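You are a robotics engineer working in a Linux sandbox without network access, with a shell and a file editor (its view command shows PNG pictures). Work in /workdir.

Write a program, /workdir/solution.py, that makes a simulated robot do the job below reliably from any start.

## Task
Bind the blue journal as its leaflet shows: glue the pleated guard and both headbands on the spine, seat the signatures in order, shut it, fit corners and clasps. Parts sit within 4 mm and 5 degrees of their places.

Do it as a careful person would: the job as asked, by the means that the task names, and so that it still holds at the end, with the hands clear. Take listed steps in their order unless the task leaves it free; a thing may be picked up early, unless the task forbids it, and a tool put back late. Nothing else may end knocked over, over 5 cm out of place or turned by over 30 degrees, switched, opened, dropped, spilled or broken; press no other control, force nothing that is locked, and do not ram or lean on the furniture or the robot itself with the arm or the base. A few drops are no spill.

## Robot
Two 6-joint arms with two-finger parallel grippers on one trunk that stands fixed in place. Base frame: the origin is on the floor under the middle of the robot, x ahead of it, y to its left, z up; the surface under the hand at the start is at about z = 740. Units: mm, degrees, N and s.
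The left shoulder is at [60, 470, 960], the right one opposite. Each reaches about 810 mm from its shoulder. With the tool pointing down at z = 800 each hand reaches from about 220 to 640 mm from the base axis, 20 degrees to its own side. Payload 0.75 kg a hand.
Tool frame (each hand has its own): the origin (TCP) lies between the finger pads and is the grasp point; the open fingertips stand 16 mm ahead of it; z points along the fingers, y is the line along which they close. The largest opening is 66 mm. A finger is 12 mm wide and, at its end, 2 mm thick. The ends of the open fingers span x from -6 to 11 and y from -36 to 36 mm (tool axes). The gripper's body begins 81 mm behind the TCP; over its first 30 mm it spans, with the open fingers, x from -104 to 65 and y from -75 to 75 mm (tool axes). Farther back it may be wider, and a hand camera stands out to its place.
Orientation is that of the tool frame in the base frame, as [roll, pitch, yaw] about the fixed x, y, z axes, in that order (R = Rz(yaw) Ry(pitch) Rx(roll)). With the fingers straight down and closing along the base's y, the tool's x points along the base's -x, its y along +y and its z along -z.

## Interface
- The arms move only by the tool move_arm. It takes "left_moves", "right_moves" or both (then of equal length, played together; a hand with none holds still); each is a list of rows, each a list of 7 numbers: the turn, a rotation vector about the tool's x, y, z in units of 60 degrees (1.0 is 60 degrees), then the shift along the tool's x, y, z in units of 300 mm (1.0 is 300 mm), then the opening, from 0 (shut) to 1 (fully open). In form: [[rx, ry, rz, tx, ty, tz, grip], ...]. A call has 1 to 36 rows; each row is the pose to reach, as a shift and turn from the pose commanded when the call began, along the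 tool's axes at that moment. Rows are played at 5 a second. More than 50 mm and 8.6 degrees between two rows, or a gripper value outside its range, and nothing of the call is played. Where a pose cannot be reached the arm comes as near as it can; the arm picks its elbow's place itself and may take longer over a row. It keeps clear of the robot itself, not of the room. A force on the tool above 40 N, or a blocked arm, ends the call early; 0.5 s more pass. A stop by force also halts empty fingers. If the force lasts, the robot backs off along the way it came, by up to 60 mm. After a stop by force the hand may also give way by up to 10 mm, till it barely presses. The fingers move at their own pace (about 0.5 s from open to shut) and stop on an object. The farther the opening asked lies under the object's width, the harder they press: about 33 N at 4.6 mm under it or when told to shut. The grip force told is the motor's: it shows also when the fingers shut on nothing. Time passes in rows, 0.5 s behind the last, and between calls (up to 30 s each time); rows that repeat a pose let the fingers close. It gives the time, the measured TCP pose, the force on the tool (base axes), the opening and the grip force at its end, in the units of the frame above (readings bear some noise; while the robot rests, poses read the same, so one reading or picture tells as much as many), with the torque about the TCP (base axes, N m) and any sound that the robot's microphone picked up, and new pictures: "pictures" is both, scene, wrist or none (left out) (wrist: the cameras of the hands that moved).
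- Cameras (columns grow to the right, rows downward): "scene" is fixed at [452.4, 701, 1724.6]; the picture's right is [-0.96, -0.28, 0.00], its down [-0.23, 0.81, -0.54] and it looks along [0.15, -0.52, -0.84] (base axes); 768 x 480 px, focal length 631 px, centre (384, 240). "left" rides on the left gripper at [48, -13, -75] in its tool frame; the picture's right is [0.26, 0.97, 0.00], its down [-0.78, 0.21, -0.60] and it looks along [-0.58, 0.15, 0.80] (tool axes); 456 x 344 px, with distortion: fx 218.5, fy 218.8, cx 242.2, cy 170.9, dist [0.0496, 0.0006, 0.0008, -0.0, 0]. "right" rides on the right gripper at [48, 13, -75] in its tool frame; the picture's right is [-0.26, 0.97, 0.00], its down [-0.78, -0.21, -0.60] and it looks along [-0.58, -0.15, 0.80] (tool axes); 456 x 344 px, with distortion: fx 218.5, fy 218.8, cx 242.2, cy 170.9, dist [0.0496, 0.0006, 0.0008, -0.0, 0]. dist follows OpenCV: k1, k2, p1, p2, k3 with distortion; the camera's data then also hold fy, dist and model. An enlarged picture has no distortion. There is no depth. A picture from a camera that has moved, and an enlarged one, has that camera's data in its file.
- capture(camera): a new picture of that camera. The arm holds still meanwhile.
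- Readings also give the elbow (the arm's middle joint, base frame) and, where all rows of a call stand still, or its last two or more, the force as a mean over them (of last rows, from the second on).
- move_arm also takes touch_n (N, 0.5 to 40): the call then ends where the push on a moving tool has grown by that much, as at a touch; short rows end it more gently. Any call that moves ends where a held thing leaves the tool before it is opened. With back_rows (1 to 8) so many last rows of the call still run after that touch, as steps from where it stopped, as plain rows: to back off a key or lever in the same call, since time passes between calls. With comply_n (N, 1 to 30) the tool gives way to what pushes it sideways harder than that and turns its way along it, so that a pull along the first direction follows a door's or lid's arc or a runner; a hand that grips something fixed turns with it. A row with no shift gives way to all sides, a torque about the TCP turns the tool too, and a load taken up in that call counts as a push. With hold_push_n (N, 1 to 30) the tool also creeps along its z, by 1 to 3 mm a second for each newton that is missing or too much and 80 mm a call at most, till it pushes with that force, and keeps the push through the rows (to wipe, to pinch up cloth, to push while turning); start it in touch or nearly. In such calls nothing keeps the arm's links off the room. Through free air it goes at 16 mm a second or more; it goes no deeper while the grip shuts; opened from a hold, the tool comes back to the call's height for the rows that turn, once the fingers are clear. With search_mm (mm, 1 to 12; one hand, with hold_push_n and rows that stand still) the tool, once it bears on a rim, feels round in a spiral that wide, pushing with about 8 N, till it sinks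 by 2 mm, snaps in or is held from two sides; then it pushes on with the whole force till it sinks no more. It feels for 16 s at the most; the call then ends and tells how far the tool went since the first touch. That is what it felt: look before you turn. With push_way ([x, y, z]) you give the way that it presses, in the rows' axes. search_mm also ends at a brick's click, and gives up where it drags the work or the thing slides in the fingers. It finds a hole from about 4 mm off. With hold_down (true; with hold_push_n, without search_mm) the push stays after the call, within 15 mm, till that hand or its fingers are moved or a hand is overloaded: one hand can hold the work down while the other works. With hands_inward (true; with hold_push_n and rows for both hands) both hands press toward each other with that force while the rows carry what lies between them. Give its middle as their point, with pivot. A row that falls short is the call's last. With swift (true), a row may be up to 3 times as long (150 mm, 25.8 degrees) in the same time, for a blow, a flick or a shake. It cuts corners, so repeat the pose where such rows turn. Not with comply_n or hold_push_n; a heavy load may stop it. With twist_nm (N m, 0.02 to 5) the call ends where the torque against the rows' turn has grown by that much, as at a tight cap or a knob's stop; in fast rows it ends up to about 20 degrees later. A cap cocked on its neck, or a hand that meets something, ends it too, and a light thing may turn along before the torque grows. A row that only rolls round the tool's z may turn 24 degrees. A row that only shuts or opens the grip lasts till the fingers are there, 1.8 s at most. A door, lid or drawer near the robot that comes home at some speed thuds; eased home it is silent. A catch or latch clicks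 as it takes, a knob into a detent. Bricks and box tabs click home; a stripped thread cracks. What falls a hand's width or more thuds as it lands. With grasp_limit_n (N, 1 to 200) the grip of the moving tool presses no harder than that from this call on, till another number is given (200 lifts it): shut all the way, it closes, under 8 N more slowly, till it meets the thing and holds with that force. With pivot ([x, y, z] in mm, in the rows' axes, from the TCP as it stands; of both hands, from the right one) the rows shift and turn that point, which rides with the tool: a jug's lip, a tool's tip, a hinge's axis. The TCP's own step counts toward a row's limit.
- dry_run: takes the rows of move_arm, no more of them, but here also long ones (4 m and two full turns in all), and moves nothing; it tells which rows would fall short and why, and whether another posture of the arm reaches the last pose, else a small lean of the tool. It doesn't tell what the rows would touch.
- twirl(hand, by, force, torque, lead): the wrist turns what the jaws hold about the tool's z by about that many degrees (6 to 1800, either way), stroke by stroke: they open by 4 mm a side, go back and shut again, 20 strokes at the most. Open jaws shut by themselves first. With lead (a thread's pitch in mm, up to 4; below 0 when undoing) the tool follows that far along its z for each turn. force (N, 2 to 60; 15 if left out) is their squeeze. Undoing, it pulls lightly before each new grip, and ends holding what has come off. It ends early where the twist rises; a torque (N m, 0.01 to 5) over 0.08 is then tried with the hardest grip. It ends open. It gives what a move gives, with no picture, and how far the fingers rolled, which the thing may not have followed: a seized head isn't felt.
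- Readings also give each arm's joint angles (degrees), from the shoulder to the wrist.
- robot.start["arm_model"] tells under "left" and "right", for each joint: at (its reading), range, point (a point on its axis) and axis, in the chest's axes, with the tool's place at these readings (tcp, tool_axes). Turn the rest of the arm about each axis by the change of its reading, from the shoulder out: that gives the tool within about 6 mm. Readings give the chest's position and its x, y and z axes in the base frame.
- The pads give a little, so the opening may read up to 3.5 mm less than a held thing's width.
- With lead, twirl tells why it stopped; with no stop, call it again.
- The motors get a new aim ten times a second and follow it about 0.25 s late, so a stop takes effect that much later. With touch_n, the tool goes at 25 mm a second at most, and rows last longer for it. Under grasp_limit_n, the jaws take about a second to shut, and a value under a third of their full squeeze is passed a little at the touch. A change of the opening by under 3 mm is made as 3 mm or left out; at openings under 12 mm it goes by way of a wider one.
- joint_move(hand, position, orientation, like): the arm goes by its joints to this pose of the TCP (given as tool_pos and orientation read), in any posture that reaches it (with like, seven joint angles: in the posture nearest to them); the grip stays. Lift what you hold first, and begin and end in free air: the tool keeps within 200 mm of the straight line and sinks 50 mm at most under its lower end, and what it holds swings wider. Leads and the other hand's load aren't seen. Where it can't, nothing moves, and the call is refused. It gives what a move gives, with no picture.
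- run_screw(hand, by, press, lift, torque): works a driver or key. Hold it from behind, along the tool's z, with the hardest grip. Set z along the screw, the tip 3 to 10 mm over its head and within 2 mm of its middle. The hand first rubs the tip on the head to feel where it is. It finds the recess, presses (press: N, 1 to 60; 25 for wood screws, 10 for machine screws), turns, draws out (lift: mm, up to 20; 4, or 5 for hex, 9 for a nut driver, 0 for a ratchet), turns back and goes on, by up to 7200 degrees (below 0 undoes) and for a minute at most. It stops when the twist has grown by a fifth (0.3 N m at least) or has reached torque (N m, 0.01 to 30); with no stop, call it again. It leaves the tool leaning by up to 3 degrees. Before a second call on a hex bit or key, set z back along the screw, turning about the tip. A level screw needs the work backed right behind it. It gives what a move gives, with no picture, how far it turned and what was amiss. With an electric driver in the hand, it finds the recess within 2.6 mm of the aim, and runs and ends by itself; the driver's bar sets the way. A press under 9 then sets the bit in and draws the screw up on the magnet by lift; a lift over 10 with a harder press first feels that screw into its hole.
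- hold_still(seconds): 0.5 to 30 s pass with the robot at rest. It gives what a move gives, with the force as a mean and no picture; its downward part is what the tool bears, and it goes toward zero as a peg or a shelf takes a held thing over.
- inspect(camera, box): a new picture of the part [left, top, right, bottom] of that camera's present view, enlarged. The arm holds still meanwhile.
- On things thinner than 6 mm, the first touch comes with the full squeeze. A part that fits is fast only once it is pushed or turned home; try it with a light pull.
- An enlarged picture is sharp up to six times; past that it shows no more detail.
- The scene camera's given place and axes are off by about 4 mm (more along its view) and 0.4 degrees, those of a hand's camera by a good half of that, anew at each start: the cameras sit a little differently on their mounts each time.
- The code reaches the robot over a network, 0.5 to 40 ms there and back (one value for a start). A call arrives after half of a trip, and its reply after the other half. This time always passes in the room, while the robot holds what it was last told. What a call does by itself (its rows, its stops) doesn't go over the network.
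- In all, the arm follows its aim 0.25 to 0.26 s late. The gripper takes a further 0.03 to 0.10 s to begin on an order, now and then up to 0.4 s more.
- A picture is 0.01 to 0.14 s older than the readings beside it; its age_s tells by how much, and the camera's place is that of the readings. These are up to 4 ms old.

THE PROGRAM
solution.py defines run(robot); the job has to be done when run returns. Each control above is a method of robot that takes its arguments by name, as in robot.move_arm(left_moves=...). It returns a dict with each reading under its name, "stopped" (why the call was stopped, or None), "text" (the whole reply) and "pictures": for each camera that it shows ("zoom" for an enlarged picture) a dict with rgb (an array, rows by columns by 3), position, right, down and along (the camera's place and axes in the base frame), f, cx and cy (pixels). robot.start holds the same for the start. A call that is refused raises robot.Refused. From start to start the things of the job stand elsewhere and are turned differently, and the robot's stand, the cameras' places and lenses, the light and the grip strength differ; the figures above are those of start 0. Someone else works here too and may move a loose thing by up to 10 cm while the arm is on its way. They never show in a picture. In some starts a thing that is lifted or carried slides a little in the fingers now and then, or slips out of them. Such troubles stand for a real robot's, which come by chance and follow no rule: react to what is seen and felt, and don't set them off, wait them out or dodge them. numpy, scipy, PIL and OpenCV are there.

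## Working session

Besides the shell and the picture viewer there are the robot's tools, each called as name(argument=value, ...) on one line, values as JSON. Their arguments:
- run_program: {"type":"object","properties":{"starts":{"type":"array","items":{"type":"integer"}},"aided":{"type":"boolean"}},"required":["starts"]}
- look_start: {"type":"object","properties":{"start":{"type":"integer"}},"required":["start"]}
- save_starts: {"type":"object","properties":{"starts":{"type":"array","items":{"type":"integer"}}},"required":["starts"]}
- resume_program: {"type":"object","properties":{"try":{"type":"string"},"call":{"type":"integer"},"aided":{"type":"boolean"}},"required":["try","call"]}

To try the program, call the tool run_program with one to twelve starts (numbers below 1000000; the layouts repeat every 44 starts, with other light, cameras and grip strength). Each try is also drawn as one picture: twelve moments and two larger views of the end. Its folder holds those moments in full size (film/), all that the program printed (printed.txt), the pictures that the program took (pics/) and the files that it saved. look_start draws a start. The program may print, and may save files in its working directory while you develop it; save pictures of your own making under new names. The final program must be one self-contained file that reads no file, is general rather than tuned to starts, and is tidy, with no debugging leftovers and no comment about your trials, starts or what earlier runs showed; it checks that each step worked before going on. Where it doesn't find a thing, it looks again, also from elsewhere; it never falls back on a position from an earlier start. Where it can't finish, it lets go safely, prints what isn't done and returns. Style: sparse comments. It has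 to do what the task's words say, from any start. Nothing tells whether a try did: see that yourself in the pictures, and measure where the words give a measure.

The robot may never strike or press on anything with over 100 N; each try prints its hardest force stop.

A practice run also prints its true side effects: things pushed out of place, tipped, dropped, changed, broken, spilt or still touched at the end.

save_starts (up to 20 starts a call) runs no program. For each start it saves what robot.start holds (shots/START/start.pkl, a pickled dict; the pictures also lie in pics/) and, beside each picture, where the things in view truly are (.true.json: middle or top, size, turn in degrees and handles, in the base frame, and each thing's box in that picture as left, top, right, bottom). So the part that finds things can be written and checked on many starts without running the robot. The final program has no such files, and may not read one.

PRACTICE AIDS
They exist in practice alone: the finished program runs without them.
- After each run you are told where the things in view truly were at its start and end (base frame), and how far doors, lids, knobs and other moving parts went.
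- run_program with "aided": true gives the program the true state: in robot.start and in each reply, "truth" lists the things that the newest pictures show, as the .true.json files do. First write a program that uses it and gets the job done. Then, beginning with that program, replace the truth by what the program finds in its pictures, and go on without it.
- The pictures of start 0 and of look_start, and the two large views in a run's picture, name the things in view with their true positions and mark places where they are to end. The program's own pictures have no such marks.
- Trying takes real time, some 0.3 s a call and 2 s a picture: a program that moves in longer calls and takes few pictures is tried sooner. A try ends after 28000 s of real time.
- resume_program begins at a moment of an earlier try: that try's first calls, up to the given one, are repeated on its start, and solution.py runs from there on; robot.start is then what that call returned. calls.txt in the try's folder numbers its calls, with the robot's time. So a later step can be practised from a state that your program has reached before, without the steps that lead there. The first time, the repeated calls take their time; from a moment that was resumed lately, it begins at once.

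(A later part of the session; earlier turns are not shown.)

```bash
cd /workdir && ./build.sh dbg.py && cat src/i_job.py
```

```text
# ---------------------------------------------------------------- the job

# The lines of glue for each place on the spine, and how far the bottle leans outward there to clear the guard.
BEADS = {'guard': [((-65, 8), (65, 8), 0), ((-65, -8), (65, -8), 0)],
         **{('band', way): [((81 * way, -13), (81 * way, 14), 25 * way)] for way in (1, -1)}}
OPEN_TIME = 250
# How far over its place a headband is at most meant to be let go, for the fingers to clear the guard.
BAND_DROP = {1: 5.5, -1: 3.5}
HALF_TURN = pose(R=rot(180 * Z))
WORKING_REACH = 560
SHUT = 90.3
# Parts that may shift where they sit are too unsure to find a camera by.
NO_MARK = spread(1.2, 1)


def amiss(part, goals):
    """How far a part is from the nearest of its goals, in mm and degrees."""
    return min(((np.linalg.norm(part.middle - apply(T, part.shape.middle)), np.linalg.norm(gap_between(part.T, T)[3:]))
                for T in goals), key=sum)


class Job(Handler):
    def __init__(self, robot):
        super().__init__(robot)
        small = spread((0.7, 0.7, 0.3), 0.7)
        for y, (x, yaw) in product(STANDS, ((-140, 180), (-50, 0))):
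            self.add('corner', CORNER, pose([x, y, 14], rot(yaw * Z)), small, spread(0.15, 0.3))
        self.bottle = self.add('glue bottle', BOTTLE, pose([*HOLDER, DECK + 12.3]), spread((0.7, 0.7, 0.3), (1, 1, 0.01)))
        self.signatures = [self.add(f'{colour} signature', SIGNATURES[colour], pose([-10, y, DECK]),
                                    spread((2, 0.6, 0.05), (3, 0.05, 0.4)), spread((0.4, 0.1, 0.02), (0.4, 0.01, 0.1)))
                           for colour, y in zip(ORDER, RACK)]
        self.home, self.upset, self.glued = None, False, {}
        self.fitted, self.flaws = {}, []

    def steps(self):
        steps = [('finding the binding board', self.begin), ('tidying the parts', partial(self.attempt, self.tidy, 3)),
                 ('laying out guard and headbands', self.lay_out), ('the pleated guard', self.fit_guard)]
        steps += [('a headband', partial(self.fit_band, way)) for way in (1, -1)]
        steps += [(f'the {colour} signature', partial(self.seat, k)) for k, colour in enumerate(ORDER)]
        steps += [(f'shutting the {cover.name}', partial(self.shut, hand, cover)) for hand, cover in zip(self.hands, self.covers)]
        steps += [('a clasp', partial(self.fit_clasp, x)) for x in (32, -32)]
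        steps += [('a corner', partial(self.fit_corner, cover, way)) for cover in self.covers for way in (1, -1)]
        return steps + [('the last squaring of the boards', partial(self.square, 89))]

    # -- getting ready

    def begin(self):
        for hand in self.hands:
            hand.find_mount()
        self.find(self.board, self.marks(), 240, (-8, -4, 0, 4, 8))
        self.park()
        self.find_board(8, (0,))
        self.table.T = self.board.T
        self.read_rack(self.signatures)

    def tidy(self):
        """Parts that would be pushed aside or be hard to get at once the binding board is moved go to free places on it.

        Those behind it can wait."""
        self.put_away()
        for _ in range(3):
            self.survey()
            parts = [part for part in self.things() if part.shape in LOOSE and part.parent is self.board]
            for part in parts:
                x = apply(part.local, part.shape.middle)[0]
                if part in self.parts and (not self.settled(part) or (x < -100 and self.cramped(part))):
                    self.rearrange(part, 12 if x > 100 else np.inf)
            if all(part in self.parts for part in parts):
                break

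    def need(self, shapes):
        """Makes sure that the loose parts of these kinds are known; they show best where the binding board stood at first."""
        self.survey(shapes)
        for shape in self.missing(shapes):
            self.slide_back()
            self.tidy()
            raise Trouble(f'a {LOOSE[shape][0]} was not to be found')

    def cramped(self, part):
        now, self.board.T = self.board.T, self.berth(self.right)
        plan = self.plan(self.right, part, [part.T])
        self.board.T = now
        return plan.awkwardness > 5

    def berth(self, hand):
        """A place for the binding board where the hand reaches the spine well."""
        if np.linalg.norm((self.board.p - shoulder(hand.side))[:2]) < WORKING_REACH + 22:
            return self.board.T
        x = max(self.table.p[0] - 115, 365)
        y = shoulder(1)[1] - np.sqrt(WORKING_REACH ** 2 - min(x - shoulder(1)[0], 480) ** 2)
        return pose([x, hand.side * y * (y > 20), LEVEL])

    def station(self, hand):
        if not np.allclose(self.berth(hand), self.board.T):
            self.put_away()
            self.home = self.board.T if self.home is None else self.home
            self.drag(self.berth(hand))

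    def spare(self, shape):
        """The parts of that kind that are not fitted yet; one that sits badly comes before the others."""
        parts = [part for part in self.of(shape) if part not in self.fitted.values()]
        return [part for part in parts if part.parent is self.spine] or parts

    def ready(self, shape, goals, count=1):
        """Plans, best first, to bring that many spare parts to one of the goals; awkward parts are laid down afresh."""
        for limit in (6, 9, np.inf, np.inf):
            self.need({shape} & set(LOOSE))
            plans = sorted(((self.plan(self.right, part, goals, yielding=self.covers * (shape is CLASP)), part) for part in self.spare(shape)),
                           key=lambda option: option[0].cost)[:count]
            awkward = [part for plan, part in plans if plan.awkwardness >= limit or (shape in LOOSE and part.R[2, 2] < 0.999)]
            if plans and not awkward:
                return plans
            if shape in LOOSE and not any(self.rearrange(part) for part in awkward) and limit > 6:
                self.doubt(awkward[0])
        if shape in LOOSE:
            self.slide_back()
            self.tidy()
        raise Trouble('there is no way to take the part')

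    def band_goals(self, way, up=0):
        """A headband stands against the guard's end."""
        x = 79.7 + max(way * sum(guard.local[0, 3] for guard in self.of(GUARD) if guard.parent is self.spine), 0)
        return [self.spine.T @ pose([way * x, 0, up]) @ turn for turn in (np.eye(4), HALF_TURN)]

    def guard_goals(self):
        return [self.spine.T, self.spine.T @ HALF_TURN]

    def lay_out(self):
        """Makes sure that guard and headbands can go straight on once the glue is laid."""
        self.station(self.right)
        self.put_away()
        self.need(LOOSE)
        self.ready(GUARD, self.guard_goals())
        dummy = Body('guard', GUARD, parent=self.spine)
        self.obstacles.append(dummy)
        try:
            self.ready(BAND, self.band_goals(1, BAND_DROP[1]))
            self.ready(BAND, self.band_goals(-1, BAND_DROP[-1]), 2)
        finally:
            self.obstacles.remove(dummy)

    # -- the steps

    def put_away(self, but=None):
        """Puts back what the hands hold, unless it is of that kind."""
        for hand in self.hands:
            part = hand.held
            if part and part.shape is not but:
                self.set_down(hand, self.place_for(hand) if part.shape in LOOSE else part.origin, 40 if part is self.bottle else 24)

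    def fetch(self, shape, goals):
        """Gets a part of that kind into the right hand; gives the index of the goal that suits the grip."""
        hand = self.right
        self.station(hand)
        self.put_away(but=shape)
        if hand.held:
            poses = [goal @ inv(hand.held.local) for goal in goals()]
            for k in np.argsort([strain(hand, T) for T in poses]):
                if strain(hand, poses[k]) < 40 and self.room(hand, poses[k], but=[hand.held] + self.covers, most=1) > -1:
                    return k
            self.put_away()
        plan, part = self.ready(shape, goals())[0]
        self.take(hand, part, plan.grip, *((15, 50) if shape is BOTTLE else ()))
        return plan.goal

    def glue_age(self, place):
        return self.right.reply['clock'] - min(self.glued.get(bead, -np.inf) for bead in BEADS[place])

    def glue(self, places):
        for bead in (bead for place in places for bead in BEADS[place]):
            if self.right.reply['clock'] - self.glued.get(bead, -np.inf) > 70:
                for height in (1.5, 0.7, 0):
                    self.lay_bead(bead, height)
                    laid = self.right.reply['clock']
                    if self.shows_glue(bead):
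                        break
                else:
                    self.flaws.append('the glue does not show everywhere')
                self.glued[bead] = laid
        self.put_away()

    def lay_bead(self, bead, height):
        hand, (A, B) = self.right, (np.r_[end, height] for end in bead[:2])
        turns, run = [rot(bead[2] * Y) @ rot(yaw * Z) for yaw in range(0, 360, 15)], 5 * unit(B - A)
        R = turns[self.fetch(BOTTLE, lambda: [self.spine.T @ pose(B, R) for R in turns])]
        self.bring(hand, lambda: self.spine.T @ pose(A - run, R), 5, self.of(GUARD) * bool(bead[2]), 1.5 * run - 7 * Z)
        at = lambda p: self.spine.T @ pose(p, R) @ inv(self.bottle.local)
        for p in (A - run / 2 + 2.5 * Z, A):
            hand.step(at(p))
            hand.adapt(0.4)
        for p in np.linspace(A, B, int(np.linalg.norm(B - A) / 17) + 2)[1:]:
            hand.line(at(p), 3)
            self.note('down', None, miss=np.r_[p[0] + p[1], hand.tool.p - hand.meant[:3, 3]])
            hand.adapt(0.4)
        hand.shift(25 * Z, 8)
        self.travel(hand, self.hover(hand, at(B - 45 * Y), 35))

    def shows_glue(self, bead):
        """Whether the picture ripples along the bead, as it doesn't on bare paper."""
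        def ripples(A, B, pieces):
            lines = np.linspace(A, B, int(2 * np.linalg.norm(B - A))) + np.outer([-2, 0, 2], np.cross(Z, unit(B - A)))[:, None]
            blue = np.log(view.sample(view.project(apply(self.spine.T, lines))[0])[..., 2] + 14)
            return sorted(piece.mean(1).max() for piece in np.array_split(np.abs(blue - cv2.blur(blue, (15, 1))), pieces, 1))

        A, B = (np.r_[end, 1] for end in bead[:2])
        bare = np.array([(A + B) / 2 * [0.7, 0, 0] + [x, 37, 0] for x in (-20, 20)])
        eyes = self.watch(self.right, apply(self.spine.T, (A + B) / 2), self.right.meant, 70 + 1.3 * max(bead[2], 0))
        spots = [apply(self.spine.T, np.vstack([A, B, bare])), self.bottle.corners]
        view, pieces = self.see(eyes[::-1], self.bottle, [self.spine], spots).views[1], 2 if bead[2] else 5
        self.note('glue', view, bead=1000 * np.array(ripples(A, B, pieces)), bare=1000 * np.array(ripples(*bare, 3)))
        return ripples(A, B, pieces)[(pieces - 1) // 2] > 2 * ripples(*bare, 3)[1] + 0.003

    def fit(self, place, shape, goals, put_on, also=(), drop=0):
        """Fits a part of that kind at one of the goals, which are one and the same place turned about.

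        put_on(goal, tries) brings it to where it can be let go, drop over the goal, and tells whether that worked."""
        hand, glued = self.right, place in BEADS
        if place not in self.fitted:
            if glued and self.glue_age(place) > OPEN_TIME - 75:
                self.glue([other for other in BEADS if other not in self.fitted and (other == 'guard') == (place == 'guard')])
            k = self.fetch(shape, lambda: [above(T, drop) for T in goals()])
            part, goal = hand.held, lambda: goals()[k]
            for tries in range(3):
                if put_on(goal, tries):
                    break
                hand.shift(((goal() @ inv(part.local))[2, 3] + 32 - hand.meant[2, 3]) * Z, 5)
            else:
                raise Trouble(f'the {part.name} did not go on')
            if glued and self.glue_age(place) > OPEN_TIME:
                raise Trouble('the glue has stood too long')
            self.note('letgo', None, part=part, miss=gap_between(part.T, goal()), age=self.glue_age(place) if glued else 0)
            self.spine.cov = self.spine.cov + FLAT * (shape is BAND)
            self.fitted[place] = part
            self.release(hand, self.spine)
            part.T = nudge(goal(), gap_between(part.T, goal()) * [1, 1, 0, 0, 0, 1])
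        self.verify(place, goals, also)

    def verify(self, place, goals, also):
        """Looks at how a part sits, and from elsewhere if it seems not to. One that is stuck nearly right has to stay."""
        hand, part, glued = self.right, self.fitted[place], place in BEADS
        landed, tilt = part.local, 0.3 if glued else 1.5
        part.play, part.stray = spread((0.2, 0.2, 0.05), (0.03, 0.03, 0.2)), spread(4, 10)
        for yaw in (70, 35):
            part.local, part.cov = landed, spread((1, 1, 0.6), (tilt, tilt, 1))
            eyes = self.watch(hand, part.middle, hand.meant, yaw)
            seen = self.look(eyes, [part, self.spine, *also], close_ups(part.shape, [part.T])).share(part)
            mm, degrees = amiss(part, goals())
            self.note('fitted', None, part=part, share=seen, mm=mm, degrees=degrees)
            if part.shape is not GUARD:
                part.cov = NO_MARK
            if seen > 0.3 and mm < 3.7 and degrees < (8 if part.shape is CORNER else 4.7):
                return
            hand.line(self.hover(hand, hand.meant, 25), 10)
        if glued and seen > 0.3 and mm < 8 and degrees < 30:
            return self.flaws.append(f'the {part.name} is not quite in its place')
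        del self.fitted[place]
        if seen <= 0.3:
            part.attach(self.board)
            self.doubt(part)
        raise Trouble(f'the {part.name} does not sit right')

    def fit_guard(self):
        hand = self.right

        def put_on(goal, tries):
            """It drops the last bit, so that it lies flat when the glue takes; the arm is relaxed lest it creep on meanwhile."""
            self.bring(hand, goal, 11)
            for limit in np.linspace(0.4, 1, 6) + tries / 2:
                T = above(goal() @ inv(hand.held.local), 5)
                hand.settle(T, -7 * Z, tries=1)
                hand.relax()
                miss = gap_between(T, hand.tool.T)
                self.note('down', None, miss=np.r_[limit, -miss[:3]])
                if np.linalg.norm(miss * [0.5, 1, 0.2, 0.3, 0.3, 0.6]) < limit:
                    return True
            return False

        self.fit('guard', GUARD, self.guard_goals, put_on, drop=5)
        guard = self.fitted['guard']
        if abs(heading(guard.local)) > 90:
            guard.local = guard.local @ HALF_TURN
        guard.play, guard.stray = spread(0.03, 0.03), spread(1, 1)

    def fit_band(self, way):
        hand, guards = self.right, self.of(GUARD)

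        def put_on(goal, tries):
            """It comes down as low as the fingers clear the guard, and a little off that; touching it, it would tip when let go."""
            outward = way * self.spine.R[:, 0]
            at = lambda: pose(np.clip(1 + way * guards[0].local[0, 3], 0, 1) * outward) @ goal() @ inv(hand.held.local)
            self.bring(hand, lambda: pose(2.5 * outward) @ goal(), 21, guards)
            drop = next((up for up in np.arange(4, 7.5, 0.5) if self.room(hand, above(at(), up), but=[hand.held], most=1) > 0.1), 7.5)
            return self.lower(hand, at(), drop) < 4 and self.edge_over(hand, at()) < (1.4, 2, np.inf)[tries]

        self.fit(('band', way), BAND, lambda: self.band_goals(way), put_on, guards, BAND_DROP[way])

    def slip_on(self, goal, tries, up, cover=None, aside=0 * X):
        """Lowers a corner over that board's edge, or a clasp over both; it draws what it holds upright on the way."""
        hand = self.right
        target = lambda: pose((1 + 0.6 * tries) * aside) @ goal()
        self.bring(hand, target, up, self.covers)
        for board in [cover] if cover else self.covers:
            self.swung(board, SHUT if cover else max(self.angle(board), SHUT))
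        return self.lower(hand, target() @ inv(hand.held.local), 0) < 5 + 2 * tries

    def bound(self):
        """Whether a clasp holds the boards."""
        return any(part.shape is CLASP for part in self.fitted.values())

    def fore_edge(self):
        return np.mean([apply(cover.T, [0, 112.3, -2]) for cover in self.covers], 0)

    def fit_clasp(self, x):
        """Unclasped boards slowly sink outward, so they are squared when the first clasp lies ready."""
        goals = lambda: [pose(self.fore_edge(), self.spine.R) @ pose(x * X) @ turn for turn in (np.eye(4), HALF_TURN)]
        if not self.bound():
            self.station(self.right)
            self.put_away()
            self.ready(CLASP, goals())
            self.square(89.4)
        self.fit(('clasp', x), CLASP, goals, partial(self.slip_on, up=24), self.covers)

    def fit_corner(self, cover, way):
        """It is kept a little off the board's end, where it would jam."""
        place = pose([85 * way, 112, -2], rot(-90 * X) @ rot(90 * (1 - way) * Z))
        self.fit((cover, way), CORNER, lambda: [cover.T @ place], partial(self.slip_on, up=28, cover=cover, aside=way * cover.R[:, 0]), self.covers)
        self.fitted[cover, way].attach(cover)

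    def seat(self, k):
        """One end goes into the pleat first and slides up to the guard's end wall; then the other end fits, too.

        It is pushed on where it rubs inside the pleat; if it lands on a fold, the next try is a little to one side."""
        hand, signature, guard = self.left, self.signatures[k], self.fitted['guard']
        way = 1 if self.spine.local[0, 3] < 0 else -1
        slot = lambda x, z, tilt, y=0: guard.T @ pose([way * (73 + x), PITCH * (2 - k) + y, z], rot(way * tilt * Y)) @ pose(-way * 73 * X)
        astray = lambda: apply(inv(slot(0, 0, 0)) @ signature.T, way * 73 * X)[1]
        self.station(hand)
        if signature not in self.fitted:
            if hand.held is not signature:
                plan = self.plan(hand, signature, [slot(0, 6, 2)], lift=45)
                if plan.grip is None:
                    raise Trouble(f'there is no way to take the {signature.name}')
                self.take(hand, signature, plan.grip)
            for aside in (-0.6, -1.5, 0.8):
                entry = lambda: slot(-3.5, 9.5, 3.5, aside)
                self.bring(hand, entry, 14, [guard] * (k == 0), np.array([0, 5.0, -6]))
                for end in (0, -4):
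                    short = self.lower(hand, entry() @ inv(signature.local), end, 7.5) + end
                    if not 4 < short < 7.5:
                        break
                blocked = short > 4 or abs(astray()) > PITCH / 2
                for waypoint in ((1, 9.5, 3.5), (1, 8, 0), (0.5, 5, 0)):
                    if not blocked:
                        hand.step(slot(*waypoint) @ inv(signature.local))
                        blocked = hand.tool.p[2] - hand.meant[2, 3] > 4
                self.note('seat', None, part=signature, miss=gap_between(signature.T, slot(0, 4.3, 0)), astray=astray(), aside=aside)
                if not blocked:
                    break
                hand.shift(25 * Z, 6)
            else:
                raise Trouble(f'the {signature.name} does not go in')
            self.fitted[signature] = signature
            self.release(hand, guard)
            signature.cov = spread(1, (3, 1, 1))
        eyes = self.watch(hand, signature.middle, hand.meant)
        fit = self.look(eyes, [signature, self.spine], [signature.corners])
        signature.cov = NO_MARK
        mm, degrees = amiss(signature, [slot(0, 4.3, 0)])
        self.note('seated', None, part=signature, share=fit.share(signature), mm=mm, degrees=degrees, d=gap_between(signature.T, slot(0, 4.3, 0)))
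        if mm > 4 or degrees > 5 or fit.share(signature) < 0.3:
            del self.fitted[signature]
            raise Trouble(f'the {signature.name} does not sit right')

    def hinge(self, cover):
        return pose(R=rot(180 * self.covers.index(cover) * Z)) @ pose(23 * Y)

    def angle(self, cover):
        return rotvec((inv(self.hinge(cover)) @ cover.local)[:3, :3])[0]

    def swung(self, cover, angle):
        cover.cov = cover.cov + cover.play * min((angle - self.angle(cover)) ** 2 / 2, 4)
        cover.local = self.hinge(cover) @ pose(R=rot(angle * X))

    def shut(self, hand, cover):
        """The lower finger of the open hand goes under the board's edge as a ramp and lifts it round."""
        def at(angle, manner, back=0, under=0):
            x, yaw, slope, roll = manner
            R = rot(yaw * hand.side * Z) @ rot(slope * X) @ np.c_[-X, -Z, -Y] @ rot(roll * Z)
            tip = np.array([PINCH[0], -33 * np.sign(R[2, 1]), 16])
            p = rot(angle * X) @ [x * hand.side, 112 if angle < slope else 94, -4] + 18 * R[:, 2] * (angle < slope)
            return self.spine.T @ self.hinge(cover) @ pose(p - R @ tip - back * R[:, 2] - under * Z, R)

        def cost(manner):
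            ease = min(hand.ease(at(angle, manner)) for angle in (0, 30, 60, 90))
            room = min(self.room(hand, at(first, manner, back, 3), 66) for back in (0, 15, 30))
            return 80 / max(ease, 0.01) + 3 / max(room, 0.01) + abs(manner[0]) / 30 + manner[1] / 20

        self.station(hand)
        first = min(max(self.angle(cover), 0), 80)
        manner = min(product((0, -20, -50, 20), (0, 15), (35, 40, 45), (0, 180)), key=cost)
        self.note('shut', None, manner=manner, cost=cost(manner))
        if self.apart(hand, at(90, manner)) < APART:
            self.travel(hand.mate, self.parking(hand.mate, [0]))
        hand.jaws(66)
        self.travel(hand, above(at(first, manner, 35, 3), 30))
        if self.measure_angle(hand, cover) < first - 5 or first + 5 < self.angle(cover) < 80:
            raise Trouble(f'the {cover.name} has swung')
        hand.settle(at(first, manner, 30, 3), tries=2)
        hand.line(at(first, manner, 0, 3), 5)
        out = self.spine.R[:, 1] * hand.side
        for angles in np.array_split(np.linspace(first, 90, int((90 - first) / 2.5) + 2), 3):
            hand.follow([hand.joints_for(at(angle, manner)) for angle in angles])
        hand.step(at(SHUT + 0.3, manner))
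        hand.shift(25 * out, 4)
        hand.shift(30 * Z)
        self.swung(cover, 89)
        if self.measure_angle(hand, cover) < 86:
            raise Trouble(f'the {cover.name} is not upright')

    def square(self, least):
        """Boards that lean outward, under that angle, are pressed upright between the fingers."""
        self.station(self.right)
        for slack in (0, 0.4, 1):
            for hand, cover, angle in zip(self.hands, self.covers, self.sight_boards()):
                if angle < 87.8 and not self.bound():
                    self.shut(hand, cover)
            if all(self.angle(cover) > least - slack for cover in self.covers):
                return
            self.press_boards(self.right)
        raise Trouble('the boards do not stay upright')

    def sight_boards(self):
        """Their angles, seen from the end of the journal."""
        T = self.viewpoint(self.right, apply(self.spine.T, [-85, 0, 50]), 190, 45, 0)
        if T is None:
            raise Trouble('the end of the journal cannot be seen')
        self.travel(self.right, T)
        for body in [self.spine] + self.covers:
            body.cov = body.cov + 3 * body.play
        self.look([self.right], [self.spine] + self.covers, [apply(self.spine.T, box((-85, -60), 35, (-6, 116)))])
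        self.note('square', None, angles=[self.angle(cover) for cover in self.covers])
        return [self.angle(cover) for cover in self.covers]

    def press_boards(self, hand):
        grip = self.plan(hand, self.spine, [self.spine.T], [Hold((0, 0, 107), Y, 54, 0)], yielding=self.covers).grip
        if grip is None:
            raise Trouble('there is no way to take the boards')
        at = lambda up: over(self.spine.T @ grip.pose, up)
        hand.jaws(66)
        eyes = self.approach(hand, self.hover(hand, at(0), 30), at(0)[:3, 3], at(0))
        hand.settle(at(20), tries=1)
        self.look(eyes, self.covers, [at(0)[:3, 3] + box(45, 45, 25)])
        hand.settle(pose((self.fore_edge() - self.spine.p) * [1, 1, 0]) @ at(20))
        if self.lower(hand, at(0), 0) < 5:
            for gap in (62, 58.3, 54.6):
                hand.jaws(gap)
        self.note('pressed', None, miss=gap_between(hand.tool.T, at(0)), gap=hand.gap)
        hand.jaws(66)
        hand.line(self.hover(hand, at(0), 35), 6)
        for cover in self.covers:
            self.swung(cover, max(self.angle(cover), SHUT))

    def measure_angle(self, hand, cover):
        fit = self.look([hand], [cover, self.spine], [cover.corners])
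        options = [(fit.share(cover), cover.local)]
        for angle in range(0, 96, 4) if fit.share(cover) < 0.45 else ():
            cover.local = self.hinge(cover) @ pose(R=rot(angle * X))
            prior = cover.T, 9 * turned(cover.play, self.spine.R)
            options.append((refine(fit.views, [cover], self.everything(), {cover: prior}).share() - 0.1, cover.local))
        cover.local = max(options, key=lambda option: option[0])[1]
        self.note('cover', None, share=fit.share(cover), angle=self.angle(cover))
        return self.angle(cover)

    # -- when things go wrong, and at the end

    def fallen(self, part):
        """Where to look for a part that has slipped: where it came from; a signature that was over the guard, in the pleat below."""
        part.attach(self.board)
        if part.shape not in LOOSE:
            place = part.origin
            if part in self.signatures and abs(apply(inv(self.spine.T), part.middle)[1]) < 4 * PITCH:
                guard, self.fitted[part] = self.fitted['guard'], part
                part.attach(guard)
                place = pose([0, PITCH * np.clip(round(apply(part.local, 5 * Z)[1] / PITCH), -2, 2), 4.3])
            part.local, (part.cov, part.play), part.stray = place, part.seating, spread(6, 8)
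        self.doubt(part)

    def withdraw(self, hand):
        """Up and away from the bench, wherever things may now be."""
        if hand.dropped:
            part, hand.held = hand.held, None
            self.fallen(part)
        if not hand.held and hand.grip == 0:
            hand.relax()
            hand.jaws(hand.gap + 7)
        hand.step(hand.tool.T)
        if self.bottom(hand, hand.tool.T) < self.top() + 20:
            hand.line(self.hover(hand, hand.meant, 45), 8)
            hand.line(self.raised(hand, hand.meant, self.top() + 25), 18)

    def recover(self):
        for hand in self.hands:
            self.withdraw(hand)
        self.park()
        before, lay, case = self.board.T, self.spine.local, [b for b in self.things() if b.rides(self.spine)]
        self.find_board(130, range(-21, 22, 3), case)
        if np.abs(gap_between(self.board.T, before)).max() > 5:
            self.unsettle()
        self.find(self.spine, case, 110, range(-30, 31, 5))
        if np.abs(gap_between(self.spine.local, lay)).max() < 3:
            self.spine.local = lay
        self.spine.cov = self.spine.cov + self.spine.play
        self.upset = False

    def attempt(self, step, tries=7):
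        for _ in range(tries):
            try:
                if self.upset:
                    self.recover()
                step()
                return True
            except (Trouble, self.robot.Refused, ValueError, LookupError) as trouble:
                print(f'Trouble: {trouble}')
                self.upset = True
        return False

    def slide_back(self):
        self.put_away()
        if self.home is not None and np.abs(gap_between(self.home, self.board.T)).max() > 15:
            self.drag(self.home)

    def let_go(self):
        """The last resort: what a hand still holds is lowered where it was taken."""
        for hand in self.hands:
            if hand.held:
                T = self.board.T @ hand.held.taken
                self.travel(hand, self.hover(hand, T, 40))
                self.lower(hand, T, 0)
                self.release(hand, self.board)

    def work(self):
        steps, undone = self.steps(), []
        for k, (_, step) in enumerate(steps):
            if not self.attempt(step):
                undone = [name for name, _ in steps[k:]]
                break
        if not self.attempt(self.slide_back, 3):
            undone.append('putting things back')
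            self.upset = False
            self.attempt(self.let_go, 2)
        self.attempt(self.park, 2)
        undone += self.flaws
        print('Not done: ' + '; '.join(undone) if undone else 'The journal is bound.')


def run(robot):
    Job(robot).work()
```

run_program(starts=[1143,1142], aided=true)

```text
start 1143: the program ran to its end; ended at 410 s after 317 calls; force stops 0; side effects: none; picture: runs/073_start1143/film.png
truly, at the start (base frame, mm): pleated guard middle [295.0, 152.0, 757.0], turned -165.0 degrees; striped headband middle [585.0, -141.0, 748.0], turned -77.0 degrees; striped headband middle [513.0, -100.0, 756.0], turned -17.0 degrees; red tabbed signature middle [442.0, 439.0, 800.0], turned -90.0 degrees; yellow tabbed signature middle [442.0, 363.0, 800.0], turned -90.0 degrees; green tabbed signature middle [442.0, 515.0, 800.0], turned -90.0 degrees; blue tabbed signature middle [442.0, 401.0, 800.0], turned -90.0 degrees; purple tabbed signature middle [442.0, 477.0, 800.0], turned -90.0 degrees; brass corner middle [391.0, -120.0, 776.0], turned -90.0 degrees; brass corner middle [323.0, -120.0, 776.0], turned 90.0 degrees; brass corner middle [391.0, -180.0, 776.0], turned -90.0 degrees; brass corner middle [323.0, -180.0, 776.0], turned 90.0 degrees; brass clasp middle [440.0, -35.0, 760.0], turned 111.0 degrees; brass clasp middle [567.0, -54.0, 756.0], turned -148.0 degrees; case back board middle [452.0, 86.0, 772.0], turned to -0.0 degrees (shut 90.0, open 0.0); blue journal case middle [452.0, 165.0, 772.0], turned -90.0 degrees
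truly, at the end (base frame, mm): pleated guard middle [297.0, 148.0, 757.0], turned -165.0 degrees; striped headband middle [585.0, -141.0, 748.0], turned -77.0 degrees; striped headband middle [513.0, -100.0, 756.0], turned -17.0 degrees; red tabbed signature middle [442.0, 439.0, 800.0], turned -90.0 degrees; yellow tabbed signature middle [442.0, 363.0, 800.0], turned -90.0 degrees; green tabbed signature middle [442.0, 515.0, 800.0], turned -90.0 degrees; blue tabbed signature middle [442.0, 401.0, 800.0], turned -90.0 degrees; purple tabbed signature middle [442.0, 477.0, 800.0], turned -90.0 degrees; brass corner middle [391.0, -120.0, 776.0], turned -90.0 degrees; brass corner middle [323.0, -120.0, 776.0], turned 90.0 degrees; brass corner middle [392.0, -180.0, 776.0], turned -90.0 degrees; brass corner middle [323.0, -180.0, 776.0], turned 90.0 degrees; brass clasp middle [440.0, -35.0, 760.0], turned 111.0 degrees; brass clasp middle [351.0, -52.0, 760.0], turned -179.0 degrees; nozzle glue bottle middle [517.0, -170.0, 813.0], turned -90.0 degrees; case front board middle [452.0, 244.0, 772.0], turned to -0.0 degrees (shut 90.0, open 0.0)
truly, parts that move: case back board turns from 90 (shut) to 0 (open) degrees: -0 at the start, -0 to -0 on the way, -0 at the end; case front board turns from 90 (shut) to 0 (open) degrees: -0 at the start, -0 to -0 on the way, -0 at the end
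Not done: laying out guard and headbands; the pleated guard; a headband; a headband; the red signature; the yellow signature; the green signature; the blue signature; the purple signature; shutting the front board; shutting the back board; a clasp; a clasp; a corner; a corner; a corner; a corner; the last squaring of the boards; putting things back

start 1142: the program ran to its end; ended at 1629 s after 1353 calls; force stops 0; side effects: none; picture: runs/073_start1142/film.png
truly, at the start (base frame, mm): pleated guard middle [477.0, -70.0, 757.0], turned -88.0 degrees; striped headband middle [278.0, -211.0, 744.0], turned -97.0 degrees; red tabbed signature middle [442.0, 389.0, 800.0], turned -90.0 degrees; yellow tabbed signature middle [442.0, 313.0, 800.0], turned -90.0 degrees; green tabbed signature middle [442.0, 465.0, 800.0], turned -90.0 degrees; blue tabbed signature middle [442.0, 351.0, 800.0], turned -90.0 degrees; purple tabbed signature middle [442.0, 427.0, 800.0], turned -90.0 degrees; brass corner middle [391.0, -170.0, 776.0], turned -90.0 degrees; brass corner middle [323.0, -170.0, 776.0], turned 90.0 degrees; brass corner middle [391.0, -230.0, 776.0], turned -90.0 degrees; brass corner middle [323.0, -230.0, 776.0], turned 90.0 degrees; brass clasp middle [357.0, -85.0, 760.0], turned -86.0 degrees; brass clasp middle [307.0, -85.0, 760.0], turned -95.0 degrees; case back board middle [452.0, 36.0, 772.0], turned to -0.0 degrees (shut 90.0, open 0.0); nozzle glue bottle middle [517.0, -220.0, 813.0], turned -90.0 degrees; case front board middle [452.0, 194.0, 772.0], turned to -0.0 degrees (shut 90.0, open 0.0)
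truly, at the end (base frame, mm): pleated guard middle [453.0, 115.0, 783.0], turned -89.0 degrees; striped headband middle [372.0, 114.0, 782.0], turned 91.0 degrees; red tabbed signature middle [452.0, 130.0, 829.0], turned -89.0 degrees; yellow tabbed signature middle [453.0, 122.0, 829.0], turned -89.0 degrees; green tabbed signature middle [453.0, 115.0, 829.0], turned -89.0 degrees; blue tabbed signature middle [452.0, 108.0, 829.0], turned -89.0 degrees; purple tabbed signature middle [453.0, 101.0, 829.0], turned -89.0 degrees; brass corner middle [377.0, 138.0, 874.0], turned 91.0 degrees; brass corner middle [527.0, 141.0, 874.0], turned -88.0 degrees; brass corner middle [528.0, 92.0, 874.0], turned -89.0 degrees; brass corner middle [378.0, 90.0, 874.0], turned 92.0 degrees; brass clasp middle [485.0, 117.0, 879.0], turned 91.0 degrees; brass clasp middle [421.0, 116.0, 879.0], turned 91.0 degrees; nozzle glue bottle middle [520.0, -219.0, 813.0], turned -90.0 degrees; case front board middle [453.0, 140.0, 830.0], turned to 90.3 degrees (shut 90.0, open 0.0); case back board middle [454.0, 91.0, 830.0], turned to 90.3 degrees (shut 90.0, open 0.0)
truly, parts that move: case back board turns from 90 (shut) to 0 (open) degrees: -0 at the start, -1.3 to 92 on the way, 90.3 at the end; case front board turns from 90 (shut) to 0 (open) degrees: -0 at the start, -0 to 90.5 on the way, 90.3 at the end
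The journal is bound.
```

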